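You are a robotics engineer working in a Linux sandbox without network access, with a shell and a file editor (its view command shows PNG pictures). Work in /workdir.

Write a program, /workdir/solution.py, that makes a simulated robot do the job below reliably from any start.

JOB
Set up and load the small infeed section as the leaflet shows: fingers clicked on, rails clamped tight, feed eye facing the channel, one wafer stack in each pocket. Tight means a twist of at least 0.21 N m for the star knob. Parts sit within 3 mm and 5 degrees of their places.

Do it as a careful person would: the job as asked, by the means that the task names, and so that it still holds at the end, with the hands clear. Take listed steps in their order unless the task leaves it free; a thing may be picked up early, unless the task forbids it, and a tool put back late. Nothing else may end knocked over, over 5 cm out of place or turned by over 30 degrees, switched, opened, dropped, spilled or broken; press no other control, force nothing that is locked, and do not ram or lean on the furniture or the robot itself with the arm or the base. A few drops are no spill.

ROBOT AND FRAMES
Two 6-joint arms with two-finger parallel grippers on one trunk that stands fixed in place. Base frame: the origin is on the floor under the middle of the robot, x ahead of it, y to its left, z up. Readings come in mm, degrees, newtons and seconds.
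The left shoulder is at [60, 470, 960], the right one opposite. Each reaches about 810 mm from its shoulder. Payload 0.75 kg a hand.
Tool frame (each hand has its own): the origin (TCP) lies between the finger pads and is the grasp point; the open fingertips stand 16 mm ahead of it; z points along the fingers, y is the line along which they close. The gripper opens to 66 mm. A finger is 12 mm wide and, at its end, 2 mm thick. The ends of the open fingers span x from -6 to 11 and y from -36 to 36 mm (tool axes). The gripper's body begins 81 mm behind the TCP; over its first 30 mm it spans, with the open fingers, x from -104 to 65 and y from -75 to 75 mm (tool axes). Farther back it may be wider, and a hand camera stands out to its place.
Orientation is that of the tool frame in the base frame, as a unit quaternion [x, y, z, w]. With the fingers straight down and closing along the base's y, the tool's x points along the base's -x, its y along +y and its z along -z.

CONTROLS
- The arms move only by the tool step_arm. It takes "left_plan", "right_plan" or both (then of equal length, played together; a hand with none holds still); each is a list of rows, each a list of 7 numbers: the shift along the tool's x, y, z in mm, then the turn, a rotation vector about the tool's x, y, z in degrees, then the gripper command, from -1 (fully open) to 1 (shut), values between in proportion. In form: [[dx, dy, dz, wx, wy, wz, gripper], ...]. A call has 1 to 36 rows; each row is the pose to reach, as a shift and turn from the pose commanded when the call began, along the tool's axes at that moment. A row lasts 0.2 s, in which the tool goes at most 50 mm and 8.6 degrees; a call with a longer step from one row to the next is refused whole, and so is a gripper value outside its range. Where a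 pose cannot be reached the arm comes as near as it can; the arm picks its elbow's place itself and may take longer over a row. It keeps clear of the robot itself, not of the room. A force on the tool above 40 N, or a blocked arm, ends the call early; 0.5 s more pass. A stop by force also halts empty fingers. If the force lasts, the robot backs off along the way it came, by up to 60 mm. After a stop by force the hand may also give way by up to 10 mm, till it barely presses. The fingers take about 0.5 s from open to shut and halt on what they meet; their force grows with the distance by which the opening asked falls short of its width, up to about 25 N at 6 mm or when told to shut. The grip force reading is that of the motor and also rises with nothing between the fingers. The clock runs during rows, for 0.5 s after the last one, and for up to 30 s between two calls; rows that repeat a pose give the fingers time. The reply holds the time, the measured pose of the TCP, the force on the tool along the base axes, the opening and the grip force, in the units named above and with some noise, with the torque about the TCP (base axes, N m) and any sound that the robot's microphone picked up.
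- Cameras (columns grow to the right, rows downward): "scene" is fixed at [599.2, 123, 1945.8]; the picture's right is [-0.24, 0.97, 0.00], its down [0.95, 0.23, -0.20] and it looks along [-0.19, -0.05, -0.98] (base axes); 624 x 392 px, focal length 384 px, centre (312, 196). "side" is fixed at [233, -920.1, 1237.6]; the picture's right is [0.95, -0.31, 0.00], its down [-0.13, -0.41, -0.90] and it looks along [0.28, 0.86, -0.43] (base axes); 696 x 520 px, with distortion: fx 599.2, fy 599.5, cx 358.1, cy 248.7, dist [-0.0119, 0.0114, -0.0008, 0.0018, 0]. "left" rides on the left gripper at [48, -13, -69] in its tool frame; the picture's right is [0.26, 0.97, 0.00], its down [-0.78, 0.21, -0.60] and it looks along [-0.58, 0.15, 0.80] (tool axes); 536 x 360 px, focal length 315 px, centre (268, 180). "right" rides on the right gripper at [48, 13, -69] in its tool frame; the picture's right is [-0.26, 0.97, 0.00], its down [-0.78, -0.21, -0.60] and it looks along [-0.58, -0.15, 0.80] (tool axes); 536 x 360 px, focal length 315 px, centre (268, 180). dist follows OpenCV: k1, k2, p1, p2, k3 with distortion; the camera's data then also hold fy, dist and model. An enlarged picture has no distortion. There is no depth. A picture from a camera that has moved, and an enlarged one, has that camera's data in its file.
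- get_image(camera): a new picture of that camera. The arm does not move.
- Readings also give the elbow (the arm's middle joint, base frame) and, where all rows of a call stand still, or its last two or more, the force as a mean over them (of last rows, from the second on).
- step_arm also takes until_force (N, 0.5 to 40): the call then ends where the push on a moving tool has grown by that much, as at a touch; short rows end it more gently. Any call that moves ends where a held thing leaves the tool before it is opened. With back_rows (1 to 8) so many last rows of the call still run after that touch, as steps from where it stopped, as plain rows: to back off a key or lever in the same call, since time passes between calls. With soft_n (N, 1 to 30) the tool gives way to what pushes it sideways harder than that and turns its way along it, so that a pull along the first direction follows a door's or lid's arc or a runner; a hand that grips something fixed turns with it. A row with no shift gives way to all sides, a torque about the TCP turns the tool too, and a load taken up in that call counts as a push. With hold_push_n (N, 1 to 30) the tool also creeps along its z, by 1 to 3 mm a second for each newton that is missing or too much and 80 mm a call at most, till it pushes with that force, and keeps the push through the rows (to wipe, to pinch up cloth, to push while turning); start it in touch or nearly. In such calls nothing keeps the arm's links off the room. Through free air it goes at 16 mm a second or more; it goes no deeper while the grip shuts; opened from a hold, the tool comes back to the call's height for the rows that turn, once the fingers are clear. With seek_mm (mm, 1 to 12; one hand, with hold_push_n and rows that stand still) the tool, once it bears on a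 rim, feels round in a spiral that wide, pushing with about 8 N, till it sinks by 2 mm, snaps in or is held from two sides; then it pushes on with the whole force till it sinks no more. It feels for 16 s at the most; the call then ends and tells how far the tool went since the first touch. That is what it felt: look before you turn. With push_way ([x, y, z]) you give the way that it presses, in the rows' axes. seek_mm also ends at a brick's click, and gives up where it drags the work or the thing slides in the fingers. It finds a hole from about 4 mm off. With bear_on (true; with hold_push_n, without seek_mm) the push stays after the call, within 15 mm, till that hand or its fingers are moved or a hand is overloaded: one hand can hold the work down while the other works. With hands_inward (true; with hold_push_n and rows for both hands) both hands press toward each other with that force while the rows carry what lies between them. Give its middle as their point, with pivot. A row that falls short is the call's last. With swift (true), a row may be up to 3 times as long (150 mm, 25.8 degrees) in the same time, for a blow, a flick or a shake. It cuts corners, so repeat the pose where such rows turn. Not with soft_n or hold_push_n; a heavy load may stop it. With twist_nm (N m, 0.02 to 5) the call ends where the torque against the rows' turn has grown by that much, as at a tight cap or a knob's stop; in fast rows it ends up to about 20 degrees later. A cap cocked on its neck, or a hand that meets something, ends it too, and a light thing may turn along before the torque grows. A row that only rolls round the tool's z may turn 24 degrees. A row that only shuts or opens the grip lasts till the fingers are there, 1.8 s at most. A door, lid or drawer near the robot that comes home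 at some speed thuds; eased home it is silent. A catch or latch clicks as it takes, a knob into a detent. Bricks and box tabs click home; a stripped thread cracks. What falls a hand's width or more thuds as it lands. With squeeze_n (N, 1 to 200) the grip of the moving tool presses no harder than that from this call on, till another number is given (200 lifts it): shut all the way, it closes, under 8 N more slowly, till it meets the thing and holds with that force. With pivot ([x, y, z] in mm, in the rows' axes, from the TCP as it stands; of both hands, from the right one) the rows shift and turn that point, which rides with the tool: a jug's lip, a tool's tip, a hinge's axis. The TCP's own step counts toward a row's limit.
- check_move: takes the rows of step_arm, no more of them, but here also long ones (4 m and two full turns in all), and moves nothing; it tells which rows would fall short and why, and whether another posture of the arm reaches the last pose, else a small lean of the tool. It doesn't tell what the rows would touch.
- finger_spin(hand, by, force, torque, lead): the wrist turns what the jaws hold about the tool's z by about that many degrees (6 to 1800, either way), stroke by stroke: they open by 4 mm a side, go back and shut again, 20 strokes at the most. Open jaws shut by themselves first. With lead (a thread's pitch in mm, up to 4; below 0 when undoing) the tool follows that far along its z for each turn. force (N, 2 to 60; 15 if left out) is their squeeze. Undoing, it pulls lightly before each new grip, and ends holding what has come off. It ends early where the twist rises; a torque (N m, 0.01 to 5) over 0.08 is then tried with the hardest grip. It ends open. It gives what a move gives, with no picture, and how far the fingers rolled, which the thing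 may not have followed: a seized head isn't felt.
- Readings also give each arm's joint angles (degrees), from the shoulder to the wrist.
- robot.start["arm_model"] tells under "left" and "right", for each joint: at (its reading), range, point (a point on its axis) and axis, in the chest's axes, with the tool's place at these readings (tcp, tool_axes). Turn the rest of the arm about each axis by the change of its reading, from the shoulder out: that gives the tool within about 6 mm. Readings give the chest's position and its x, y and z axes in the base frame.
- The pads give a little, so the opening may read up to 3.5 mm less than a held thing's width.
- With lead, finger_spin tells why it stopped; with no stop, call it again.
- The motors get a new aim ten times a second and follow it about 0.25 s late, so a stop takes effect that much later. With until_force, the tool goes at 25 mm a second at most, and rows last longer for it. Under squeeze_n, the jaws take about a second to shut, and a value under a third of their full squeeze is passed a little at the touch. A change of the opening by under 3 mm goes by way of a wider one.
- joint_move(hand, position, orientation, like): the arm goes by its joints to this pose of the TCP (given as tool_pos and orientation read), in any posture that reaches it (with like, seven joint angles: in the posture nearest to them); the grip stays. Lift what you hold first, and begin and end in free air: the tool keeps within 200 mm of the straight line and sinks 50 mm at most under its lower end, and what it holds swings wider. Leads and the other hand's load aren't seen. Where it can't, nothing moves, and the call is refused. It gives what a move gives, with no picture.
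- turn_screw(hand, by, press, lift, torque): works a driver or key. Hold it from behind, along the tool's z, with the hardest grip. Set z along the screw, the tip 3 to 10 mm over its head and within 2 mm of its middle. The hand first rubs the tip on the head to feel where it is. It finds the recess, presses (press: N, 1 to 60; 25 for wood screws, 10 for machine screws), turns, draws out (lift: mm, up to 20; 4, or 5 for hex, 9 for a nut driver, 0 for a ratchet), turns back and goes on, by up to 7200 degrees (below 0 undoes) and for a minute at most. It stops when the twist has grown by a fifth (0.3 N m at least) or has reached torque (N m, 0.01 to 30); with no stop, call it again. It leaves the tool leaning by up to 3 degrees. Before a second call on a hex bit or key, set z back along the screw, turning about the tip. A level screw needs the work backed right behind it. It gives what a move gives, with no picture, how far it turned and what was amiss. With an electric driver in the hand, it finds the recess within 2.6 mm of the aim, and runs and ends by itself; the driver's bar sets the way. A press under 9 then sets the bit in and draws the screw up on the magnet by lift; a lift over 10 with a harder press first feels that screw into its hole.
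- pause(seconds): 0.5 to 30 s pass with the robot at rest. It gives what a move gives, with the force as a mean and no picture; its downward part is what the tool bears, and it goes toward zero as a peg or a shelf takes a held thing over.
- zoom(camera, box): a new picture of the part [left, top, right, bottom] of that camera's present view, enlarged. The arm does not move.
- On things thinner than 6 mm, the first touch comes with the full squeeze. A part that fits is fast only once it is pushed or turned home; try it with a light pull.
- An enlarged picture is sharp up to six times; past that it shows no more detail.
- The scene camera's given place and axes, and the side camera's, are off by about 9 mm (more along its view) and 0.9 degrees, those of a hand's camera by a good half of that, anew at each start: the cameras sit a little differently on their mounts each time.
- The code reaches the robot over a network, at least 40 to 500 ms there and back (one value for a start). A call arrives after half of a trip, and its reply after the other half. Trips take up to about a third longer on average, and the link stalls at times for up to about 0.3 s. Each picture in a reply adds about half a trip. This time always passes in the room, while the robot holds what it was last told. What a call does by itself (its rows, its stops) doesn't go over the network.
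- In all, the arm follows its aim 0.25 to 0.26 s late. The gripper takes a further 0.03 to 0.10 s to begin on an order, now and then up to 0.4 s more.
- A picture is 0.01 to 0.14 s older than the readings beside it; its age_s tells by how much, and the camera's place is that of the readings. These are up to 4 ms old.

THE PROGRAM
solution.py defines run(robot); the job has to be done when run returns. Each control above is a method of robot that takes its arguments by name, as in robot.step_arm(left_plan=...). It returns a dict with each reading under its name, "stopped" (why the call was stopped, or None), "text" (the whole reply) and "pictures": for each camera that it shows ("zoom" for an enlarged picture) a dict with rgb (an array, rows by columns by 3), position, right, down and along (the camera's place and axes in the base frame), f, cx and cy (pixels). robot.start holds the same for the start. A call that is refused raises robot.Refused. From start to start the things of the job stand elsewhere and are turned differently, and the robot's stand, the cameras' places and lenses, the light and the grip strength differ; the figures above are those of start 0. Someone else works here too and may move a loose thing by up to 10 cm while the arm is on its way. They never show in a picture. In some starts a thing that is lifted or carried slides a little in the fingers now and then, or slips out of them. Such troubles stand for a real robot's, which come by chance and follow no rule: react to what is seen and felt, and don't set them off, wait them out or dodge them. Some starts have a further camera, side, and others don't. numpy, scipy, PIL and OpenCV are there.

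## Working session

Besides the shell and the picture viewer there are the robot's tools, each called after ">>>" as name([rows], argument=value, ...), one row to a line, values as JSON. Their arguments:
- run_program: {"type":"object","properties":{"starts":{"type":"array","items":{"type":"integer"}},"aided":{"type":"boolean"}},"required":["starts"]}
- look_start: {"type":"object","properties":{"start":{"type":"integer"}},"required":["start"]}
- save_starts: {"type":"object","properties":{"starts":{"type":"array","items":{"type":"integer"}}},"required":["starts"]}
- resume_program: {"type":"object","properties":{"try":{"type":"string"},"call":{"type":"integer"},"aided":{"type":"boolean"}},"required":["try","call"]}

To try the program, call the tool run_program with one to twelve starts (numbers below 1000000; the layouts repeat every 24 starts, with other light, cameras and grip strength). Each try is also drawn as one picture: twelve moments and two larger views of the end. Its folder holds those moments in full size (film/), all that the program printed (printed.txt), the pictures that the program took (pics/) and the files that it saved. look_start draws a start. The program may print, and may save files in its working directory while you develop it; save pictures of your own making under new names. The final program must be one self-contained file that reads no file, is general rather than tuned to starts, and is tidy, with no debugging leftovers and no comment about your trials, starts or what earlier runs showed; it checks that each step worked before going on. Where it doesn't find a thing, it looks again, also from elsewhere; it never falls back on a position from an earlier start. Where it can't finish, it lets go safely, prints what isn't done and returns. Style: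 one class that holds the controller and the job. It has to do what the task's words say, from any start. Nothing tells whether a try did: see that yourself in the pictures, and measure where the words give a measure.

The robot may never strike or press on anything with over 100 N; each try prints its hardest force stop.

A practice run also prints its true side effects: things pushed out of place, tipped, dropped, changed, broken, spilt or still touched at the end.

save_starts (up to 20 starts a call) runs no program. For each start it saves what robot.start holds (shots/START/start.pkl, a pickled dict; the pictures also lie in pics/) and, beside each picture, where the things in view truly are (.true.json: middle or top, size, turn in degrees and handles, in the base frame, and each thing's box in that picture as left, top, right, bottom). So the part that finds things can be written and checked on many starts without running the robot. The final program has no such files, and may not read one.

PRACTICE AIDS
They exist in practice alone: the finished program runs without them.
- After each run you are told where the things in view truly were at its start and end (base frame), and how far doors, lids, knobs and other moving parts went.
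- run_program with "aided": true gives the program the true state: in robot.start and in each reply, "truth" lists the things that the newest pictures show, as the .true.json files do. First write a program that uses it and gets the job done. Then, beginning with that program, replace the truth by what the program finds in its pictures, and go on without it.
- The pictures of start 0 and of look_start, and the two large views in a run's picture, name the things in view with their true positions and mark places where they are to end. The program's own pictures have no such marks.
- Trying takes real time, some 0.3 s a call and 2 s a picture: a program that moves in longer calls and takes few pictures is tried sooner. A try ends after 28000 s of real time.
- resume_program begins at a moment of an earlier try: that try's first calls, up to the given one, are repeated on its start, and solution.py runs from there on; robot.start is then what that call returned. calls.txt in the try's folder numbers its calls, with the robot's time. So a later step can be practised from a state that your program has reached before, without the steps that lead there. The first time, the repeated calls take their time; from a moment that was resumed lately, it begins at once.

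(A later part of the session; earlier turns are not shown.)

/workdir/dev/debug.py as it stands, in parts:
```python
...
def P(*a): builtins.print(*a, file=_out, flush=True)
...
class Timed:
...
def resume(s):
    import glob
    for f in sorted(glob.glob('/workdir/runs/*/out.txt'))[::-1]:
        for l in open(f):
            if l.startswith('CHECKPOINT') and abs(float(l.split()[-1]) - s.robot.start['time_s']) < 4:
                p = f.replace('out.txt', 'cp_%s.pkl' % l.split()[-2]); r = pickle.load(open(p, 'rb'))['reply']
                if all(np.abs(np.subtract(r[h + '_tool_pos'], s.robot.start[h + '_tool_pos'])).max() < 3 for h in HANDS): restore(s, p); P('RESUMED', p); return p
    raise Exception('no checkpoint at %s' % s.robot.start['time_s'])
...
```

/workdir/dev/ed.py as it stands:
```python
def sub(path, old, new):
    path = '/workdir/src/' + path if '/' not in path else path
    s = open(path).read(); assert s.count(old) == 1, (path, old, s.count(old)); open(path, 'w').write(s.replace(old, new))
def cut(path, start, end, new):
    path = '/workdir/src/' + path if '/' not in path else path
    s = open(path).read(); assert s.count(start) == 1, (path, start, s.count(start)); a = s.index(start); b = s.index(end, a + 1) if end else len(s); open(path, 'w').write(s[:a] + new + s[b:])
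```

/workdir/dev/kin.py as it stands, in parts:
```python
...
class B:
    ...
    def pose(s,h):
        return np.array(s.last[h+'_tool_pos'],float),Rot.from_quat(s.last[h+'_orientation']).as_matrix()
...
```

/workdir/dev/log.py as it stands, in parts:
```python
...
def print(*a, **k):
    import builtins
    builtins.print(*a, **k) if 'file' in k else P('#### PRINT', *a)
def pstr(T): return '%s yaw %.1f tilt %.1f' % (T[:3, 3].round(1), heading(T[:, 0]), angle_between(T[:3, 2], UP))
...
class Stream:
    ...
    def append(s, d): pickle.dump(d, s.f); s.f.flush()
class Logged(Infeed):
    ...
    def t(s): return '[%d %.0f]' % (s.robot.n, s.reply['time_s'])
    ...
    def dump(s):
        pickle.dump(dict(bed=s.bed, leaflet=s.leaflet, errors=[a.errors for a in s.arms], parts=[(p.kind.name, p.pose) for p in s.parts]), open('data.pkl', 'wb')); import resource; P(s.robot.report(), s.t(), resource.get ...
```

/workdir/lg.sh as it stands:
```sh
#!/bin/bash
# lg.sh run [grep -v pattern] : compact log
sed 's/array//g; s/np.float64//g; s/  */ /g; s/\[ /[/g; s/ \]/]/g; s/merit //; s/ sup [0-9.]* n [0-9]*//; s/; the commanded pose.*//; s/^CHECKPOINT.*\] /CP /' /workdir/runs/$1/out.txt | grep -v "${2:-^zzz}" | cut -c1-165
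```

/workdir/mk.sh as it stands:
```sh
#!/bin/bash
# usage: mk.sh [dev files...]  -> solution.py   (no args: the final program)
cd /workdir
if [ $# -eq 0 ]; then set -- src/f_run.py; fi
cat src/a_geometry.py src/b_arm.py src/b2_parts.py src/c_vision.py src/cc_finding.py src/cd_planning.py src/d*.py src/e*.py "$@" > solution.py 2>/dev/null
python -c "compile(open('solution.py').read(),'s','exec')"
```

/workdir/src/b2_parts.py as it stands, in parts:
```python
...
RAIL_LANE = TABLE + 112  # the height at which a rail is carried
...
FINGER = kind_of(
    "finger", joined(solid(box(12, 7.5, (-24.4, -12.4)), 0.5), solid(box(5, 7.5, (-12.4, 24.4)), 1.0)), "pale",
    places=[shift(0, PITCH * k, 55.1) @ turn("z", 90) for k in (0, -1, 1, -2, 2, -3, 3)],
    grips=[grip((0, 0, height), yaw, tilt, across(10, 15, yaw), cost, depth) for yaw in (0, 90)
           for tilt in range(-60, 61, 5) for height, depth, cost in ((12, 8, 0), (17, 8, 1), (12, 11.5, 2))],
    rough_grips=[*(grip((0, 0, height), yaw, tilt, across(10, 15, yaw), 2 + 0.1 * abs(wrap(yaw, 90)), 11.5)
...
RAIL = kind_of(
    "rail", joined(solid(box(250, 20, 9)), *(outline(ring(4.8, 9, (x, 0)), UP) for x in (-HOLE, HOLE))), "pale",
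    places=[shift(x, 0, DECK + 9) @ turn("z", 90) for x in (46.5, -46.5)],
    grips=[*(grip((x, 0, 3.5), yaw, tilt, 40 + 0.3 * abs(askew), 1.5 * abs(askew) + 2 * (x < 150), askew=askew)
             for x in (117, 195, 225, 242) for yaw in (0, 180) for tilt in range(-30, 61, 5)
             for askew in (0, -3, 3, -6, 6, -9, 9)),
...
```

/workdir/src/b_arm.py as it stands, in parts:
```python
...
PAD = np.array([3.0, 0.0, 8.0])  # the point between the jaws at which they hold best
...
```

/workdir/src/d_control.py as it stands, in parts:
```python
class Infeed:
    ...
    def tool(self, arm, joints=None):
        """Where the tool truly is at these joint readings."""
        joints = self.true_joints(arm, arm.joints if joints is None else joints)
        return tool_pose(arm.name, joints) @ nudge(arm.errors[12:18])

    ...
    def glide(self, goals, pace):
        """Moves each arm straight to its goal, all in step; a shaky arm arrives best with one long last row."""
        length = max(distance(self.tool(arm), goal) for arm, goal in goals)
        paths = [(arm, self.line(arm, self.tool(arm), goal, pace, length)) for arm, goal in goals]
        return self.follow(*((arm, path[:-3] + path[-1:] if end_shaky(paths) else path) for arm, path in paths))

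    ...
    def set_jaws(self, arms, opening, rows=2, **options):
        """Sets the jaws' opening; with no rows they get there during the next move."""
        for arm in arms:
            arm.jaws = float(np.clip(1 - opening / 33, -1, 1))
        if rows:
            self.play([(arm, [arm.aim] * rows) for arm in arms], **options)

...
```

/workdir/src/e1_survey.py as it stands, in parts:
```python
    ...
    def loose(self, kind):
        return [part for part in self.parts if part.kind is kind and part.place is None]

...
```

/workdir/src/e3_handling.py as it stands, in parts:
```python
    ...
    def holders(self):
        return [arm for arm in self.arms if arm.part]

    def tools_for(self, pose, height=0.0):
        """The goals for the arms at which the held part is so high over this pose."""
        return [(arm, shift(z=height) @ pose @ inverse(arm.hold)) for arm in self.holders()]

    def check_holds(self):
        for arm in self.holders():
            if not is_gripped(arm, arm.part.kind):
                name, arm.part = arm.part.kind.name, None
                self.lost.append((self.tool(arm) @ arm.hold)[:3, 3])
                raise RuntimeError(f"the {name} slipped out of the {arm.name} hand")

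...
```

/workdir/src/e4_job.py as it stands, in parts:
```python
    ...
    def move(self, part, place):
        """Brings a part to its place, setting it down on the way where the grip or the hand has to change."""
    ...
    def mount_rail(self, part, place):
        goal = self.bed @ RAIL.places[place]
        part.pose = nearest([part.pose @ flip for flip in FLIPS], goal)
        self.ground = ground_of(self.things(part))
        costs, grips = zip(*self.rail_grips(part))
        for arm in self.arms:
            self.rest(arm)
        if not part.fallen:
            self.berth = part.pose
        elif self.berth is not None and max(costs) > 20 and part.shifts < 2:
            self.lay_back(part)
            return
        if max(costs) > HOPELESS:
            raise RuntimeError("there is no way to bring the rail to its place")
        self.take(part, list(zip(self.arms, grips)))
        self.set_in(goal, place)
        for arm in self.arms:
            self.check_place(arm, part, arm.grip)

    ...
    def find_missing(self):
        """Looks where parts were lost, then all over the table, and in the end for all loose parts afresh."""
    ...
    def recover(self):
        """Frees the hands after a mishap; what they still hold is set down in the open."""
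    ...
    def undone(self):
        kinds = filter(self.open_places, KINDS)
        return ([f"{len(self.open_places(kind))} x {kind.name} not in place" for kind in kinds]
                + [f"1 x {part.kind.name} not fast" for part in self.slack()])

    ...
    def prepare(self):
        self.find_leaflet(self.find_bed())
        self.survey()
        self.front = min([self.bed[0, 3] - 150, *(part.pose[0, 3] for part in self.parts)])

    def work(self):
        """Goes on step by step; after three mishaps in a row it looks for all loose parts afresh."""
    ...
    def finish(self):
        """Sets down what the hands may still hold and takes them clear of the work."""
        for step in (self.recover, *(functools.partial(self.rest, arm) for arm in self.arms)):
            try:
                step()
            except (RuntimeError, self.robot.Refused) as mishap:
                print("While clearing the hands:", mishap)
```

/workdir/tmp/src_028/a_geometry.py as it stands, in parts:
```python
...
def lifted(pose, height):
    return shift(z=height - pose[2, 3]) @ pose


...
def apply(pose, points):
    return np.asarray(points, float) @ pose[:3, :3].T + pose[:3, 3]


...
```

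>>> run_program(starts=[96,0,24,5,29,27,10,34], aided=true)

```text
start 96: the program ran to its end; ended at 704 s after 302 calls; force stops 0; side effects: none; picture: runs/043_start96/film.png
truly, at the start (base frame, mm): short guide rail middle [377.0, -34.0, 749.0], turned -94.0 degrees; short guide rail middle [459.0, 10.0, 749.0], turned -90.0 degrees; small wafer stack middle [578.0, -315.0, 764.0], turned -43.0 degrees; small wafer stack middle [478.0, -369.0, 764.0], turned 111.0 degrees; small wafer stack middle [448.0, -478.0, 764.0], turned -47.0 degrees; small wafer stack middle [405.0, -347.0, 764.0], turned -89.0 degrees; small wafer stack middle [774.0, -312.0, 764.0], turned -152.0 degrees; small wafer stack middle [673.0, -373.0, 764.0], turned -14.0 degrees; pusher finger middle [655.0, 353.0, 764.0], turned -80.0 degrees; pusher finger middle [517.0, 496.0, 764.0], turned 12.0 degrees; pusher finger middle [746.0, 414.0, 764.0], turned 25.0 degrees; pusher finger middle [694.0, 295.0, 764.0], turned 61.0 degrees; pusher finger middle [378.0, 474.0, 764.0], turned -145.0 degrees; pusher finger middle [387.0, 337.0, 764.0], turned 129.0 degrees; pusher finger middle [520.0, 16.0, 764.0], turned 68.0 degrees; star knob middle [373.0, 389.0, 753.0], turned 138.0 degrees
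truly, at the end (base frame, mm): short guide rail middle [652.0, 30.0, 795.0], turned -90.0 degrees; short guide rail middle [559.0, 30.0, 795.0], turned -90.0 degrees; small wafer stack middle [578.0, -315.0, 764.0], turned -43.0 degrees; small wafer stack middle [478.0, -369.0, 764.0], turned 111.0 degrees; small wafer stack middle [448.0, -478.0, 764.0], turned -47.0 degrees; small wafer stack middle [383.0, -439.0, 764.0], turned -92.0 degrees; small wafer stack middle [774.0, -312.0, 764.0], turned -152.0 degrees; small wafer stack middle [673.0, -373.0, 764.0], turned -14.0 degrees; pusher finger middle [655.0, 353.0, 764.0], turned -80.0 degrees; pusher finger middle [517.0, 496.0, 764.0], turned 12.0 degrees; pusher finger middle [746.0, 414.0, 764.0], turned 25.0 degrees; pusher finger middle [694.0, 295.0, 764.0], turned 61.0 degrees; pusher finger middle [378.0, 474.0, 764.0], turned -145.0 degrees; pusher finger middle [387.0, 337.0, 764.0], turned 129.0 degrees; pusher finger middle [520.0, 16.0, 764.0], turned 68.0 degrees; star knob middle [373.0, 389.0, 753.0], turned 138.0 degrees

start 0: the program ran to its end; ended at 656 s after 273 calls; force stops 0; side effects: none; picture: runs/043_start0/film.png
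truly, at the start (base frame, mm): short guide rail middle [377.0, -34.0, 749.0], turned -94.0 degrees; short guide rail middle [459.0, 10.0, 749.0], turned -90.0 degrees; small wafer stack middle [578.0, -315.0, 764.0], turned -43.0 degrees; small wafer stack middle [478.0, -369.0, 764.0], turned 111.0 degrees; small wafer stack middle [448.0, -478.0, 764.0], turned -47.0 degrees; small wafer stack middle [405.0, -347.0, 764.0], turned -89.0 degrees; small wafer stack middle [774.0, -312.0, 764.0], turned -152.0 degrees; small wafer stack middle [673.0, -373.0, 764.0], turned -14.0 degrees; pusher finger middle [655.0, 353.0, 764.0], turned -80.0 degrees; pusher finger middle [517.0, 495.0, 764.0], turned 12.0 degrees; pusher finger middle [747.0, 413.0, 764.0], turned 25.0 degrees; pusher finger middle [694.0, 295.0, 764.0], turned 61.0 degrees; pusher finger middle [378.0, 474.0, 764.0], turned -145.0 degrees; pusher finger middle [387.0, 337.0, 764.0], turned 129.0 degrees; pusher finger middle [520.0, 16.0, 764.0], turned 68.0 degrees; star knob middle [373.0, 389.0, 753.0], turned 138.0 degrees
truly, at the end (base frame, mm): short guide rail middle [652.0, 30.0, 795.0], turned -90.0 degrees; short guide rail middle [558.0, 29.0, 795.0], turned -90.0 degrees; small wafer stack middle [578.0, -315.0, 764.0], turned -43.0 degrees; small wafer stack middle [478.0, -369.0, 764.0], turned 111.0 degrees; small wafer stack middle [448.0, -478.0, 764.0], turned -47.0 degrees; small wafer stack middle [395.0, -439.0, 764.0], turned -122.0 degrees; small wafer stack middle [774.0, -312.0, 764.0], turned -152.0 degrees; small wafer stack middle [673.0, -373.0, 764.0], turned -14.0 degrees; pusher finger middle [655.0, 353.0, 764.0], turned -80.0 degrees; pusher finger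 middle [517.0, 495.0, 764.0], turned 12.0 degrees; pusher finger middle [747.0, 413.0, 764.0], turned 25.0 degrees; pusher finger middle [694.0, 295.0, 764.0], turned 61.0 degrees; pusher finger middle [378.0, 474.0, 764.0], turned -145.0 degrees; pusher finger middle [387.0, 337.0, 764.0], turned 129.0 degrees; pusher finger middle [507.0, 20.0, 747.0], turned 90.0 degrees; star knob middle [373.0, 389.0, 753.0], turned 138.0 degrees

start 24: the program ran to its end; ended at 675 s after 285 calls; force stops 0; side effects: none; picture: runs/043_start24/film.png
truly, at the start (base frame, mm): short guide rail middle [377.0, -34.0, 749.0], turned -94.0 degrees; short guide rail middle [459.0, 10.0, 749.0], turned -90.0 degrees; small wafer stack middle [578.0, -315.0, 764.0], turned -43.0 degrees; small wafer stack middle [478.0, -369.0, 764.0], turned 111.0 degrees; small wafer stack middle [448.0, -478.0, 764.0], turned -47.0 degrees; small wafer stack middle [405.0, -347.0, 764.0], turned -89.0 degrees; small wafer stack middle [774.0, -312.0, 764.0], turned -152.0 degrees; small wafer stack middle [673.0, -373.0, 764.0], turned -14.0 degrees; pusher finger middle [655.0, 353.0, 764.0], turned -80.0 degrees; pusher finger middle [517.0, 495.0, 764.0], turned 12.0 degrees; pusher finger middle [747.0, 413.0, 764.0], turned 25.0 degrees; pusher finger middle [694.0, 295.0, 764.0], turned 61.0 degrees; pusher finger middle [378.0, 474.0, 764.0], turned -145.0 degrees; pusher finger middle [387.0, 337.0, 764.0], turned 129.0 degrees; pusher finger middle [520.0, 16.0, 764.0], turned 68.0 degrees; star knob middle [373.0, 389.0, 753.0], turned 138.0 degrees
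truly, at the end (base frame, mm): short guide rail middle [651.0, 29.0, 795.0], turned -90.0 degrees; short guide rail middle [559.0, 30.0, 795.0], turned -90.0 degrees; small wafer stack middle [578.0, -315.0, 764.0], turned -43.0 degrees; small wafer stack middle [478.0, -369.0, 764.0], turned 111.0 degrees; small wafer stack middle [448.0, -478.0, 764.0], turned -47.0 degrees; small wafer stack middle [383.0, -439.0, 764.0], turned -107.0 degrees; small wafer stack middle [774.0, -312.0, 764.0], turned -152.0 degrees; small wafer stack middle [673.0, -373.0, 764.0], turned -14.0 degrees; pusher finger middle [655.0, 353.0, 764.0], turned -80.0 degrees; pusher finger middle [517.0, 495.0, 764.0], turned 12.0 degrees; pusher finger middle [747.0, 413.0, 764.0], turned 25.0 degrees; pusher finger middle [694.0, 295.0, 764.0], turned 61.0 degrees; pusher finger middle [378.0, 474.0, 764.0], turned -145.0 degrees; pusher finger middle [387.0, 337.0, 764.0], turned 129.0 degrees; pusher finger middle [521.0, 19.0, 764.0], turned 77.0 degrees; star knob middle [373.0, 389.0, 753.0], turned 138.0 degrees

start 5: the program ran to its end; ended at 573 s after 263 calls; force stops 0; side effects: none; picture: runs/043_start5/film.png
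truly, at the start (base frame, mm): short guide rail middle [384.0, 113.0, 749.0], turned -94.0 degrees; short guide rail middle [459.0, 26.0, 749.0], turned -90.0 degrees; small wafer stack middle [642.0, -402.0, 764.0], turned -106.0 degrees; small wafer stack middle [435.0, -324.0, 764.0], turned 44.0 degrees; small wafer stack middle [567.0, -386.0, 764.0], turned 101.0 degrees; small wafer stack middle [450.0, -433.0, 764.0], turned -36.0 degrees; small wafer stack middle [661.0, -283.0, 764.0], turned 5.0 degrees; small wafer stack middle [525.0, -306.0, 764.0], turned 22.0 degrees; pusher finger middle [463.0, 351.0, 764.0], turned -135.0 degrees; pusher finger middle [588.0, 349.0, 764.0], turned -114.0 degrees; pusher finger middle [521.0, 311.0, 764.0], turned 49.0 degrees; pusher finger middle [419.0, 410.0, 764.0], turned 26.0 degrees; pusher finger middle [494.0, 401.0, 764.0], turned 97.0 degrees; pusher finger middle [745.0, 331.0, 764.0], turned 59.0 degrees; pusher finger middle [517.0, 165.0, 764.0], turned 135.0 degrees; star knob middle [639.0, 397.0, 753.0], turned -117.0 degrees
truly, at the end (base frame, mm): short guide rail middle [652.0, 31.0, 795.0], turned -90.0 degrees; short guide rail middle [559.0, 30.0, 795.0], turned -90.0 degrees; small wafer stack middle [642.0, -402.0, 764.0], turned -106.0 degrees; small wafer stack middle [435.0, -324.0, 764.0], turned 44.0 degrees; small wafer stack middle [567.0, -386.0, 764.0], turned 101.0 degrees; small wafer stack middle [450.0, -433.0, 764.0], turned -36.0 degrees; small wafer stack middle [661.0, -283.0, 764.0], turned 5.0 degrees; small wafer stack middle [525.0, -306.0, 764.0], turned 22.0 degrees; pusher finger middle [510.0, 472.0, 764.0], turned -91.0 degrees; pusher finger middle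 [588.0, 349.0, 764.0], turned -114.0 degrees; pusher finger middle [521.0, 311.0, 764.0], turned 49.0 degrees; pusher finger middle [419.0, 410.0, 764.0], turned 26.0 degrees; pusher finger middle [494.0, 401.0, 764.0], turned 97.0 degrees; pusher finger middle [745.0, 331.0, 764.0], turned 59.0 degrees; pusher finger middle [517.0, 165.0, 764.0], turned 135.0 degrees; star knob middle [639.0, 397.0, 753.0], turned -117.0 degrees

start 29: the program ran to its end; ended at 691 s after 326 calls; force stops 0; side effects: none; picture: runs/043_start29/film.png
truly, at the start (base frame, mm): short guide rail middle [384.0, 113.0, 749.0], turned -94.0 degrees; short guide rail middle [459.0, 26.0, 749.0], turned -90.0 degrees; small wafer stack middle [642.0, -403.0, 764.0], turned -106.0 degrees; small wafer stack middle [434.0, -325.0, 764.0], turned 44.0 degrees; small wafer stack middle [567.0, -387.0, 764.0], turned 101.0 degrees; small wafer stack middle [449.0, -433.0, 764.0], turned -36.0 degrees; small wafer stack middle [661.0, -283.0, 764.0], turned 5.0 degrees; small wafer stack middle [525.0, -306.0, 764.0], turned 22.0 degrees; pusher finger middle [463.0, 351.0, 764.0], turned -135.0 degrees; pusher finger middle [588.0, 348.0, 764.0], turned -114.0 degrees; pusher finger middle [522.0, 311.0, 764.0], turned 49.0 degrees; pusher finger middle [419.0, 410.0, 764.0], turned 26.0 degrees; pusher finger middle [495.0, 401.0, 764.0], turned 97.0 degrees; pusher finger middle [745.0, 331.0, 764.0], turned 59.0 degrees; pusher finger middle [517.0, 165.0, 764.0], turned 135.0 degrees; star knob middle [639.0, 397.0, 753.0], turned -117.0 degrees
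truly, at the end (base frame, mm): short guide rail middle [651.0, 31.0, 795.0], turned -90.0 degrees; short guide rail middle [559.0, 30.0, 795.0], turned -90.0 degrees; small wafer stack middle [642.0, -403.0, 764.0], turned -106.0 degrees; small wafer stack middle [434.0, -325.0, 764.0], turned 44.0 degrees; small wafer stack middle [567.0, -387.0, 764.0], turned 101.0 degrees; small wafer stack middle [449.0, -433.0, 764.0], turned -36.0 degrees; small wafer stack middle [661.0, -283.0, 764.0], turned 5.0 degrees; small wafer stack middle [525.0, -306.0, 764.0], turned 22.0 degrees; pusher finger middle [510.0, 471.0, 764.0], turned -91.0 degrees; pusher finger middle [588.0, 348.0, 764.0], turned -114.0 degrees; pusher finger middle [522.0, 311.0, 764.0], turned 49.0 degrees; pusher finger middle [419.0, 410.0, 764.0], turned 26.0 degrees; pusher finger middle [495.0, 401.0, 764.0], turned 97.0 degrees; pusher finger middle [745.0, 331.0, 764.0], turned 59.0 degrees; pusher finger middle [517.0, 165.0, 764.0], turned 135.0 degrees; star knob middle [639.0, 397.0, 753.0], turned -117.0 degrees

start 27: the program ran to its end; ended at 638 s after 245 calls; force stops 0; side effects: none; picture: runs/043_start27/film.png
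truly, at the start (base frame, mm): short guide rail middle [317.0, 49.0, 749.0], turned -90.0 degrees; short guide rail middle [413.0, 50.0, 749.0], turned -94.0 degrees; small wafer stack middle [356.0, -340.0, 764.0], turned -173.0 degrees; small wafer stack middle [453.0, -430.0, 764.0], turned -91.0 degrees; small wafer stack middle [361.0, -504.0, 764.0], turned -100.0 degrees; small wafer stack middle [541.0, -314.0, 764.0], turned 143.0 degrees; small wafer stack middle [653.0, -342.0, 764.0], turned -22.0 degrees; small wafer stack middle [464.0, -310.0, 764.0], turned -93.0 degrees; pusher finger middle [397.0, 407.0, 764.0], turned -9.0 degrees; pusher finger middle [635.0, 300.0, 764.0], turned 12.0 degrees; pusher finger middle [491.0, 469.0, 764.0], turned 126.0 degrees; pusher finger middle [495.0, 347.0, 764.0], turned 29.0 degrees; pusher finger middle [398.0, 333.0, 764.0], turned -104.0 degrees; pusher finger middle [450.0, 586.0, 764.0], turned -51.0 degrees; pusher finger middle [469.0, 386.0, 764.0], turned -12.0 degrees; star knob middle [390.0, 522.0, 753.0], turned 141.0 degrees
truly, at the end (base frame, mm): short guide rail middle [602.0, 30.0, 795.0], turned -90.0 degrees; short guide rail middle [508.0, 30.0, 795.0], turned -90.0 degrees; small wafer stack middle [356.0, -340.0, 764.0], turned -173.0 degrees; small wafer stack middle [453.0, -430.0, 764.0], turned -91.0 degrees; small wafer stack middle [361.0, -504.0, 764.0], turned -100.0 degrees; small wafer stack middle [541.0, -314.0, 764.0], turned 143.0 degrees; small wafer stack middle [653.0, -342.0, 764.0], turned -22.0 degrees; small wafer stack middle [464.0, -310.0, 764.0], turned -93.0 degrees; pusher finger middle [397.0, 407.0, 764.0], turned -9.0 degrees; pusher finger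 middle [635.0, 300.0, 764.0], turned 12.0 degrees; pusher finger middle [491.0, 469.0, 764.0], turned 126.0 degrees; pusher finger middle [495.0, 347.0, 764.0], turned 29.0 degrees; pusher finger middle [398.0, 333.0, 764.0], turned -104.0 degrees; pusher finger middle [450.0, 586.0, 764.0], turned -51.0 degrees; pusher finger middle [469.0, 386.0, 764.0], turned -12.0 degrees; star knob middle [390.0, 522.0, 753.0], turned 141.0 degrees

start 10: the program ran to its end; ended at 554 s after 258 calls; force stops 0; side effects: none; picture: runs/043_start10/film.png
truly, at the start (base frame, mm): short guide rail middle [342.0, 123.0, 749.0], turned -91.0 degrees; short guide rail middle [425.0, 5.0, 749.0], turned -94.0 degrees; small wafer stack middle [730.0, -346.0, 764.0], turned 113.0 degrees; small wafer stack middle [404.0, -295.0, 764.0], turned 33.0 degrees; small wafer stack middle [444.0, -378.0, 764.0], turned 0.0 degrees; small wafer stack middle [539.0, -350.0, 764.0], turned 163.0 degrees; small wafer stack middle [521.0, -255.0, 764.0], turned -104.0 degrees; small wafer stack middle [648.0, -237.0, 764.0], turned 152.0 degrees; pusher finger middle [755.0, 367.0, 764.0], turned 30.0 degrees; pusher finger middle [354.0, 572.0, 764.0], turned -63.0 degrees; pusher finger middle [543.0, 554.0, 764.0], turned -7.0 degrees; pusher finger middle [418.0, 363.0, 764.0], turned 154.0 degrees; pusher finger middle [632.0, 534.0, 764.0], turned -46.0 degrees; pusher finger middle [540.0, 389.0, 764.0], turned 60.0 degrees; pusher finger middle [287.0, 215.0, 764.0], turned -108.0 degrees; star knob middle [488.0, 481.0, 753.0], turned 38.0 degrees
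truly, at the end (base frame, mm): short guide rail middle [602.0, 80.0, 795.0], turned -90.0 degrees; short guide rail middle [508.0, 79.0, 795.0], turned -90.0 degrees; small wafer stack middle [730.0, -346.0, 764.0], turned 113.0 degrees; small wafer stack middle [404.0, -295.0, 764.0], turned 33.0 degrees; small wafer stack middle [444.0, -378.0, 764.0], turned 0.0 degrees; small wafer stack middle [539.0, -350.0, 764.0], turned 163.0 degrees; small wafer stack middle [521.0, -255.0, 764.0], turned -104.0 degrees; small wafer stack middle [648.0, -237.0, 764.0], turned 152.0 degrees; pusher finger middle [755.0, 367.0, 764.0], turned 30.0 degrees; pusher finger middle [354.0, 572.0, 764.0], turned -63.0 degrees; pusher finger middle [543.0, 554.0, 764.0], turned -7.0 degrees; pusher finger middle [418.0, 363.0, 764.0], turned 154.0 degrees; pusher finger middle [632.0, 534.0, 764.0], turned -46.0 degrees; pusher finger middle [540.0, 389.0, 764.0], turned 60.0 degrees; pusher finger middle [287.0, 215.0, 764.0], turned -108.0 degrees; star knob middle [488.0, 481.0, 753.0], turned 38.0 degrees

start 34: the program ran to its end; ended at 577 s after 231 calls; force stops 0; side effects: none; picture: runs/043_start34/film.png
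truly, at the start (base frame, mm): short guide rail middle [342.0, 123.0, 749.0], turned -91.0 degrees; short guide rail middle [425.0, 5.0, 749.0], turned -94.0 degrees; small wafer stack middle [730.0, -346.0, 764.0], turned 113.0 degrees; small wafer stack middle [404.0, -295.0, 764.0], turned 33.0 degrees; small wafer stack middle [444.0, -378.0, 764.0], turned 0.0 degrees; small wafer stack middle [539.0, -350.0, 764.0], turned 163.0 degrees; small wafer stack middle [521.0, -255.0, 764.0], turned -104.0 degrees; small wafer stack middle [648.0, -237.0, 764.0], turned 152.0 degrees; pusher finger middle [755.0, 367.0, 764.0], turned 30.0 degrees; pusher finger middle [354.0, 572.0, 764.0], turned -63.0 degrees; pusher finger middle [543.0, 554.0, 764.0], turned -7.0 degrees; pusher finger middle [418.0, 363.0, 764.0], turned 154.0 degrees; pusher finger middle [632.0, 534.0, 764.0], turned -46.0 degrees; pusher finger middle [540.0, 389.0, 764.0], turned 60.0 degrees; pusher finger middle [287.0, 215.0, 764.0], turned -108.0 degrees; star knob middle [488.0, 481.0, 753.0], turned 38.0 degrees
truly, at the end (base frame, mm): short guide rail middle [601.0, 80.0, 795.0], turned -90.0 degrees; short guide rail middle [509.0, 80.0, 795.0], turned -90.0 degrees; small wafer stack middle [730.0, -346.0, 764.0], turned 113.0 degrees; small wafer stack middle [404.0, -295.0, 764.0], turned 33.0 degrees; small wafer stack middle [444.0, -378.0, 764.0], turned 0.0 degrees; small wafer stack middle [539.0, -350.0, 764.0], turned 163.0 degrees; small wafer stack middle [521.0, -255.0, 764.0], turned -104.0 degrees; small wafer stack middle [648.0, -237.0, 764.0], turned 152.0 degrees; pusher finger middle [755.0, 367.0, 764.0], turned 30.0 degrees; pusher finger middle [354.0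, 572.0, 764.0], turned -63.0 degrees; pusher finger middle [543.0, 554.0, 764.0], turned -7.0 degrees; pusher finger middle [418.0, 363.0, 764.0], turned 154.0 degrees; pusher finger middle [632.0, 534.0, 764.0], turned -46.0 degrees; pusher finger middle [540.0, 389.0, 764.0], turned 60.0 degrees; pusher finger middle [287.0, 215.0, 764.0], turned -108.0 degrees; star knob middle [488.0, 481.0, 753.0], turned 38.0 degrees
```

```bash
cd /workdir; for s in 96 0 24 5 29 27 10 34; do echo == $s; ./lg.sh 043_start$s | grep -E "PRINT|SLIP|LAY|heard|Trace" | grep -v "slipped out" | cut -c1-150; done; ./lg.sh 043_start0 | grep -E "rail|SLIP|LAY|lower" | awk '!s[$0]++' | cut -c1-200 | head -50
```

```text
== 96
SLIP left [162 401]
#### PRINT Trying again: the rail is no longer where it was
SLIP right [251 606]
== 0
SLIP right [111 269]
#### PRINT Trying again: the rail is no longer where it was
LAY BACK [186 449]
LAY BACK [186 449]
SLIP left [203 501]
#### PRINT Trying again: the rail is no longer where it was
== 24
SLIP right [115 260]
#### PRINT Trying again: the rail is no longer where it was
LAY BACK [188 445]
LAY BACK [188 445]
SLIP left [205 496]
#### PRINT Trying again: the right hand did not get round the rail
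== 5
SLIP left [122 265]
#### PRINT Trying again: the rail is no longer where it was
SLIP right [216 474]
== 29
SLIP left [115 250]
#### PRINT Trying again: the rail is no longer where it was
#### PRINT Trying again: the finger is no longer where it was
SLIP right [278 588]
== 27
SLIP left [138 376]
SLIP right [197 524]
== 10
SLIP right [140 302]
SLIP left [212 455]
== 34
SLIP left [121 314]
SLIP right [181 462]
 locate v002 r rail True 0.99 [460.2 12.3 748.9] yaw 89.9 tilt 0.0 moved [-0.6 -1. 0.1] TRUE d [1.2 2.3 -0.1] -0.1 t0 
 locate v023 l rail True 0.85 [379.2 -30.8 749.4] yaw 86.8 tilt 0.0 moved [-1.8 0.8 0.5] TRUE d [2.2 3.2 0.4] 0.8 t0 
 rail_grips [460.2 12.3 748.9] yaw 89.9 tilt 0.0 False [((4.9), ([241., 0., 4.]), 43.6), ((8.3), ([-241., 0., 4.]), 43.6)]
 rail_grips [379.2 -30.8 749.4] yaw 86.8 tilt 0.0 False [((5.0), ([241., 0., 4.]), 43.6), ((23.4), ([-225., 0., 4.]), 41.8)]
 locate v035 l rail True 0.75 [459.9 11.9 748.4] yaw 89.9 tilt 0.0 moved [-0.3 -0.3 -0.5] TRUE d [0.9 1.9 -0.6] -0.1 t0 
 locate v036 r rail True 0.67 [459.9 13. 748.5] yaw 89.9 tilt 0.1 moved [0. 1.1 0.] TRUE d [0.9 3. -0.5] -0.1 t0 
SLIP right [111 269]
#### PRINT Trying again: the rail slipped out of the right hand
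 lower [118 283] True (([-1.8, 0.4, 10.5]), -3.3) -> (([1.2, -1.4, 4.3]), 3.2)
 rail_grips [459.9 13. 748.5] yaw 89.9 tilt 0.1 False [((4.9), ([241., 0., 4.]), 43.6), ((8.8), ([-241., 0., 4.]), 43.6)]
 locate v037 l rail False 0.12 [459.9 13. 748.5] yaw 89.9 tilt 0.1 moved [0. 0. 0.] TRUE d [-25.1 2. -2.5] -6.1 t6 
#### PRINT Trying again: the rail is no longer where it was
 locate v039 l rail True 0.74 [486.5 15. 751.2] yaw 96.2 tilt 7.4 moved [0.2 1.8 2.3] TRUE d [1.5 4. 0.2] 0.2 t6 
 rail_grips [486.5 15. 751.2] yaw 96.2 tilt 7.4 True [((5.9), ([241., 0., 4.]), 43.6), ((525.5), ([-242., 0., 4.]), 42.7)]
 rail_grips [379.2 -30.8 749.4] yaw 86.8 tilt 0.0 False [((5.0), ([241., 0., 4.]), 43.6), ((6.5), ([-241., 0., 4.]), 43.6)]
 lower [138 347] True (([0.8, -0.1, 10.4]), -4.2) -> (([1.5, 0.2, 0.3]), -1.2)
 locate v042 l rail True 0.65 [378.3 -32.2 748.7] yaw 86.7 tilt 0.0 moved [-0.8 -1.3 -0.6] TRUE d [1.3 1.8 -0.3] 0.7 t0 
 locate v043 r rail True 0.66 [378.9 -31.2 749.1] yaw 86.7 tilt 0.0 moved [0.6 0.9 0.3] TRUE d [1.9 2.8 0.1] 0.7 t0 
 lower [178 421] True (([0.7, 0.1, 36.3]), -7.8) (([-0.9, 0.3, 33.1]), -4.8) -> (([0.3, -0.6, 0.9]), 3.9) (([0.8, -0.1, 1.3]), 2.2)
 locate v048 l rail True 0.85 [653.1 32.9 794.4] yaw 90.3 tilt 0.0 moved [0.5 -0.5 -0.1] TRUE d [1.1 2.9 -0.6] 0.3 t0 OFF [-0.5 -0.5 -0.1] yaw 0.0 tilt 0.0
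 locate v049 r rail True 0.78 [653.5 33.6 794.1] yaw 90.2 tilt 0.1 moved [0.4 0.8 -0.3] TRUE d [1.5 3.6 -0.9] 0.2 t0 OFF [0.2 -1. -0.4] yaw -0.0 tilt 0.1
 rail_grips [486.5 15. 751.2] yaw 96.2 tilt 7.4 True [((2.1), ([195., 0., 4.]), 40.0), ((48.5), ([-117., 0., 4.]), 42.7)]
LAY BACK [186 449]
 locate v050 l rail True 0.80 [486.1 15.2 750.5] yaw 96.1 tilt 6.5 moved [-0.4 0.2 -0.7] TRUE d [1.1 4.2 -0.5] 0.1 t6 
 locate v051 r rail True 1.00 [485.9 13.7 751.3] yaw 96.2 tilt 6.0 moved [-0.2 -1.5 0.8] TRUE d [0.9 2.7 0.3] 0.2 t6 
SLIP left [203 501]
#### PRINT Trying again: the rail slipped out of the left hand
 lower [218 531] True (([10.3, 4.5, 35.5]), 13.7) -> (([-13.4, 7.7, 3.]), 14.8)
 rail_grips [485.9 13.7 751.3] yaw 96.2 tilt 6.0 False [((2.0), ([195., 0., 4.]), 40.0), ((46.7), ([-117., 0., 4.]), 42.7)]
 locate v052 l rail False -1.03 [485.9 13.7 751.3] yaw 96.2 tilt 6.0 moved [0. 0. 0.] TRUE d [24.9 -3.3 0.3] -4.8 t6 
 locate v054 l rail True 0.74 [461.9 17.4 749.3] yaw 101.5 tilt 2.1 moved [0.8 -0.8 0.4] TRUE d [0.9 0.4 -1.7] 0.5 t6 
 rail_grips [461.9 17.4 749.3] yaw 101.5 tilt 2.1 True [((1.5), ([195., 0., 4.]), 40.0), ((17.5), ([-117., 0., 4.]), 40.9)]
 locate v055 l rail True 0.90 [461.3 18.8 750.] yaw 101.5 tilt 2.5 moved [-0.6 1.4 0.7] TRUE d [0.3 1.8 -1.] 0.5 t6 
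 locate v056 r rail True 0.97 [461.2 19.9 751.8] yaw 101.6 tilt 6.6 moved [-0.1 1.1 1.8] TRUE d [0.2 2.9 0.8] 0.6 t6 
 lower [264 634] True (([0.5, -0. , 32.7]), -4.4) (([-0.2, 0.6, 31.6]), -2.1) -> (([0.7, -0.4, 1.2]), 9.7) (([-0.8, -0.4, 1.8]), 7.9)
 locate v061 l rail True 0.63 [558.8 29.6 794.7] yaw 89.9 tilt 0.0 moved [-0.7 -3.5 0.1] TRUE d [0.8 0.6 -0.3] -0.1 t0 OFF [-3.5 0.7 0.1] yaw -0.3 tilt 0.0
 locate v062 r rail True 0.82 [558.9 32.5 795.] yaw 90.0 tilt 0.0 moved [0.2 2.8 0.3] TRUE d [0.9 3.5 -0.] 0.0 t0 OFF [-0.7 0.6 0.4] yaw -0.2 tilt 0.0
```

```bash
cd /workdir && cat > /tmp/e.py <<'E'
exec(open('/workdir/dev/ed.py').read())
sub('e4_job.py', "max(costs) > 20 and", "max(costs) + 20 * part.trouble > 55 and")
E
python /tmp/e.py
cat > dev/slip2.py <<'E'

class Slip(Logged):
    slips = None
    def open_places(s, kind): return super().open_places(kind) if kind is RAIL or s.slips is None else []
    def rail_grips(s, part):
        r = super().rail_grips(part); P('  rail_grips', pstr(part.pose), part.fallen, [(round(c, 1), apply(g.pose, PAD).round(), round(g.width, 1)) for c, g in r]); return r
    def lay_back(s, part): P('LAY BACK', s.t()); super().lay_back(part); P('LAID', s.t())
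    def mount_rail(s, part, place):
        if part.fallen and not part.shifts: part.trouble = 3
        super().mount_rail(part, place); part.trouble = 0
    def carry(s, goal, height):
        arms = s.holders(); n = len(s.open_places(RAIL))
        if len(arms) == 2 and not s.slips:
            s.slips.append(n); a = s.arms[1]
            lane = s.tools_for(lifted(goal, RAIL_LANE)); s.glide([(each, lifted(s.tool(each), tool[2, 3])) for each, tool in lane], 10)
            part, a.part = a.part, None; s.set_jaws([a], 66, 3); a.part = part; P('SLIP', a.name, s.t())
            s.set_jaws([a], 0, 3); s.check_holds()
        super().carry(goal, height)
def run(robot):
    s = Slip(Timed(robot)); P(time.strftime('%X'))
    try:
        if robot.start['time_s'] > 1: resume(s)
        else:
            s.prepare(); s.cleared = True
            for k in range(3):
                try: s.recover(); s.find_missing(); s.move(min(s.loose(FINGER), key=lambda p: abs(p.pose[1, 3] - s.bed[1, 3])), 0); break
                except RuntimeError as e: print(e)
            s.slips = []
        s.work(); s.finish()
    except Exception: P(traceback.format_exc())
    s.dump(); P(time.strftime('%X'), s.undone())
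E
./mk.sh dev/debug.py dev/log.py dev/slip2.py
```

```text
(no output)
```

>>> run_program(starts=[0,24,5,29], aided=true)

```text
start 0: the program ran to its end; ended at 663 s after 296 calls; force stops 1, the hardest at 40 N; side effects: none; picture: runs/044_start0/film.png
truly, at the start (base frame, mm): short guide rail middle [377.0, -34.0, 749.0], turned -94.0 degrees; short guide rail middle [459.0, 10.0, 749.0], turned -90.0 degrees; small wafer stack middle [578.0, -315.0, 764.0], turned -43.0 degrees; small wafer stack middle [478.0, -369.0, 764.0], turned 111.0 degrees; small wafer stack middle [448.0, -478.0, 764.0], turned -47.0 degrees; small wafer stack middle [405.0, -347.0, 764.0], turned -89.0 degrees; small wafer stack middle [774.0, -312.0, 764.0], turned -152.0 degrees; small wafer stack middle [673.0, -373.0, 764.0], turned -14.0 degrees; pusher finger middle [655.0, 353.0, 764.0], turned -80.0 degrees; pusher finger middle [517.0, 495.0, 764.0], turned 12.0 degrees; pusher finger middle [747.0, 413.0, 764.0], turned 25.0 degrees; pusher finger middle [694.0, 295.0, 764.0], turned 61.0 degrees; pusher finger middle [378.0, 474.0, 764.0], turned -145.0 degrees; pusher finger middle [387.0, 337.0, 764.0], turned 129.0 degrees; pusher finger middle [520.0, 16.0, 764.0], turned 68.0 degrees; star knob middle [373.0, 389.0, 753.0], turned 138.0 degrees
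truly, at the end (base frame, mm): short guide rail middle [652.0, 30.0, 795.0], turned -90.0 degrees; short guide rail middle [558.0, 29.0, 795.0], turned -90.0 degrees; small wafer stack middle [578.0, -315.0, 764.0], turned -43.0 degrees; small wafer stack middle [478.0, -369.0, 764.0], turned 111.0 degrees; small wafer stack middle [448.0, -478.0, 764.0], turned -47.0 degrees; small wafer stack middle [394.0, -440.0, 764.0], turned -121.0 degrees; small wafer stack middle [774.0, -312.0, 764.0], turned -152.0 degrees; small wafer stack middle [673.0, -373.0, 764.0], turned -14.0 degrees; pusher finger middle [655.0, 353.0, 764.0], turned -80.0 degrees; pusher finger middle [517.0, 495.0, 764.0], turned 12.0 degrees; pusher finger middle [747.0, 413.0, 764.0], turned 25.0 degrees; pusher finger middle [694.0, 295.0, 764.0], turned 61.0 degrees; pusher finger middle [378.0, 474.0, 764.0], turned -145.0 degrees; pusher finger middle [387.0, 337.0, 764.0], turned 129.0 degrees; pusher finger middle [605.0, 30.0, 795.0], turned 90.0 degrees; star knob middle [373.0, 389.0, 753.0], turned 138.0 degrees

start 24: the program ran to its end; ended at 1148 s after 502 calls; force stops 0; side effects: none; picture: runs/044_start24/film.png
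truly, at the start (base frame, mm): short guide rail middle [377.0, -34.0, 749.0], turned -94.0 degrees; short guide rail middle [459.0, 10.0, 749.0], turned -90.0 degrees; small wafer stack middle [578.0, -315.0, 764.0], turned -43.0 degrees; small wafer stack middle [478.0, -369.0, 764.0], turned 111.0 degrees; small wafer stack middle [448.0, -478.0, 764.0], turned -47.0 degrees; small wafer stack middle [405.0, -347.0, 764.0], turned -89.0 degrees; small wafer stack middle [774.0, -312.0, 764.0], turned -152.0 degrees; small wafer stack middle [673.0, -373.0, 764.0], turned -14.0 degrees; pusher finger middle [655.0, 353.0, 764.0], turned -80.0 degrees; pusher finger middle [517.0, 495.0, 764.0], turned 12.0 degrees; pusher finger middle [747.0, 413.0, 764.0], turned 25.0 degrees; pusher finger middle [694.0, 295.0, 764.0], turned 61.0 degrees; pusher finger middle [378.0, 474.0, 764.0], turned -145.0 degrees; pusher finger middle [387.0, 337.0, 764.0], turned 129.0 degrees; pusher finger middle [520.0, 16.0, 764.0], turned 68.0 degrees; star knob middle [373.0, 389.0, 753.0], turned 138.0 degrees
truly, at the end (base frame, mm): short guide rail middle [651.0, 30.0, 795.0], turned -90.0 degrees; short guide rail middle [559.0, 29.0, 795.0], turned -90.0 degrees; small wafer stack middle [578.0, -315.0, 764.0], turned -43.0 degrees; small wafer stack middle [478.0, -369.0, 764.0], turned 111.0 degrees; small wafer stack middle [448.0, -478.0, 764.0], turned -47.0 degrees; small wafer stack middle [383.0, -439.0, 764.0], turned -107.0 degrees; small wafer stack middle [774.0, -312.0, 764.0], turned -152.0 degrees; small wafer stack middle [673.0, -373.0, 764.0], turned -14.0 degrees; pusher finger middle [655.0, 353.0, 764.0], turned -80.0 degrees; pusher finger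 middle [517.0, 495.0, 764.0], turned 12.0 degrees; pusher finger middle [747.0, 413.0, 764.0], turned 25.0 degrees; pusher finger middle [694.0, 295.0, 764.0], turned 61.0 degrees; pusher finger middle [378.0, 474.0, 764.0], turned -145.0 degrees; pusher finger middle [387.0, 337.0, 764.0], turned 129.0 degrees; pusher finger middle [507.0, 1.0, 747.0], turned 93.0 degrees; star knob middle [373.0, 389.0, 753.0], turned 138.0 degrees

start 5: the program ran to its end; ended at 547 s after 246 calls; force stops 0; side effects: none; picture: runs/044_start5/film.png
truly, at the start (base frame, mm): short guide rail middle [384.0, 113.0, 749.0], turned -94.0 degrees; short guide rail middle [459.0, 26.0, 749.0], turned -90.0 degrees; small wafer stack middle [642.0, -402.0, 764.0], turned -106.0 degrees; small wafer stack middle [435.0, -324.0, 764.0], turned 44.0 degrees; small wafer stack middle [567.0, -386.0, 764.0], turned 101.0 degrees; small wafer stack middle [450.0, -433.0, 764.0], turned -36.0 degrees; small wafer stack middle [661.0, -283.0, 764.0], turned 5.0 degrees; small wafer stack middle [525.0, -306.0, 764.0], turned 22.0 degrees; pusher finger middle [463.0, 351.0, 764.0], turned -135.0 degrees; pusher finger middle [588.0, 349.0, 764.0], turned -114.0 degrees; pusher finger middle [521.0, 311.0, 764.0], turned 49.0 degrees; pusher finger middle [419.0, 410.0, 764.0], turned 26.0 degrees; pusher finger middle [494.0, 401.0, 764.0], turned 97.0 degrees; pusher finger middle [745.0, 331.0, 764.0], turned 59.0 degrees; pusher finger middle [517.0, 165.0, 764.0], turned 135.0 degrees; star knob middle [639.0, 397.0, 753.0], turned -117.0 degrees
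truly, at the end (base frame, mm): short guide rail middle [652.0, 31.0, 795.0], turned -90.0 degrees; short guide rail middle [559.0, 30.0, 795.0], turned -90.0 degrees; small wafer stack middle [642.0, -402.0, 764.0], turned -106.0 degrees; small wafer stack middle [435.0, -324.0, 764.0], turned 44.0 degrees; small wafer stack middle [567.0, -386.0, 764.0], turned 101.0 degrees; small wafer stack middle [450.0, -433.0, 764.0], turned -36.0 degrees; small wafer stack middle [661.0, -283.0, 764.0], turned 5.0 degrees; small wafer stack middle [525.0, -306.0, 764.0], turned 22.0 degrees; pusher finger middle [463.0, 351.0, 764.0], turned -135.0 degrees; pusher finger middle [588.0, 349.0, 764.0], turned -114.0 degrees; pusher finger middle [521.0, 311.0, 764.0], turned 49.0 degrees; pusher finger middle [419.0, 410.0, 764.0], turned 26.0 degrees; pusher finger middle [494.0, 401.0, 764.0], turned 97.0 degrees; pusher finger middle [745.0, 331.0, 764.0], turned 59.0 degrees; pusher finger middle [605.0, 30.0, 795.0], turned 90.0 degrees; star knob middle [639.0, 397.0, 753.0], turned -117.0 degrees

start 29: the program ran to its end; ended at 586 s after 277 calls; force stops 0; side effects: none; picture: runs/044_start29/film.png
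truly, at the start (base frame, mm): short guide rail middle [384.0, 113.0, 749.0], turned -94.0 degrees; short guide rail middle [459.0, 26.0, 749.0], turned -90.0 degrees; small wafer stack middle [642.0, -403.0, 764.0], turned -106.0 degrees; small wafer stack middle [434.0, -325.0, 764.0], turned 44.0 degrees; small wafer stack middle [567.0, -387.0, 764.0], turned 101.0 degrees; small wafer stack middle [449.0, -433.0, 764.0], turned -36.0 degrees; small wafer stack middle [661.0, -283.0, 764.0], turned 5.0 degrees; small wafer stack middle [525.0, -306.0, 764.0], turned 22.0 degrees; pusher finger middle [463.0, 351.0, 764.0], turned -135.0 degrees; pusher finger middle [588.0, 348.0, 764.0], turned -114.0 degrees; pusher finger middle [522.0, 311.0, 764.0], turned 49.0 degrees; pusher finger middle [419.0, 410.0, 764.0], turned 26.0 degrees; pusher finger middle [495.0, 401.0, 764.0], turned 97.0 degrees; pusher finger middle [745.0, 331.0, 764.0], turned 59.0 degrees; pusher finger middle [517.0, 165.0, 764.0], turned 135.0 degrees; star knob middle [639.0, 397.0, 753.0], turned -117.0 degrees
truly, at the end (base frame, mm): short guide rail middle [559.0, 30.0, 795.0], turned -90.0 degrees; short guide rail middle [652.0, 31.0, 795.0], turned -90.0 degrees; small wafer stack middle [642.0, -403.0, 764.0], turned -106.0 degrees; small wafer stack middle [434.0, -325.0, 764.0], turned 44.0 degrees; small wafer stack middle [567.0, -387.0, 764.0], turned 101.0 degrees; small wafer stack middle [449.0, -433.0, 764.0], turned -36.0 degrees; small wafer stack middle [661.0, -283.0, 764.0], turned 5.0 degrees; small wafer stack middle [525.0, -306.0, 764.0], turned 22.0 degrees; pusher finger middle [463.0, 351.0, 764.0], turned -135.0 degrees; pusher finger middle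 [588.0, 348.0, 764.0], turned -114.0 degrees; pusher finger middle [522.0, 311.0, 764.0], turned 49.0 degrees; pusher finger middle [419.0, 410.0, 764.0], turned 26.0 degrees; pusher finger middle [495.0, 401.0, 764.0], turned 97.0 degrees; pusher finger middle [745.0, 331.0, 764.0], turned 59.0 degrees; pusher finger middle [605.0, 30.0, 795.0], turned 90.0 degrees; star knob middle [639.0, 397.0, 753.0], turned -117.0 degrees
```

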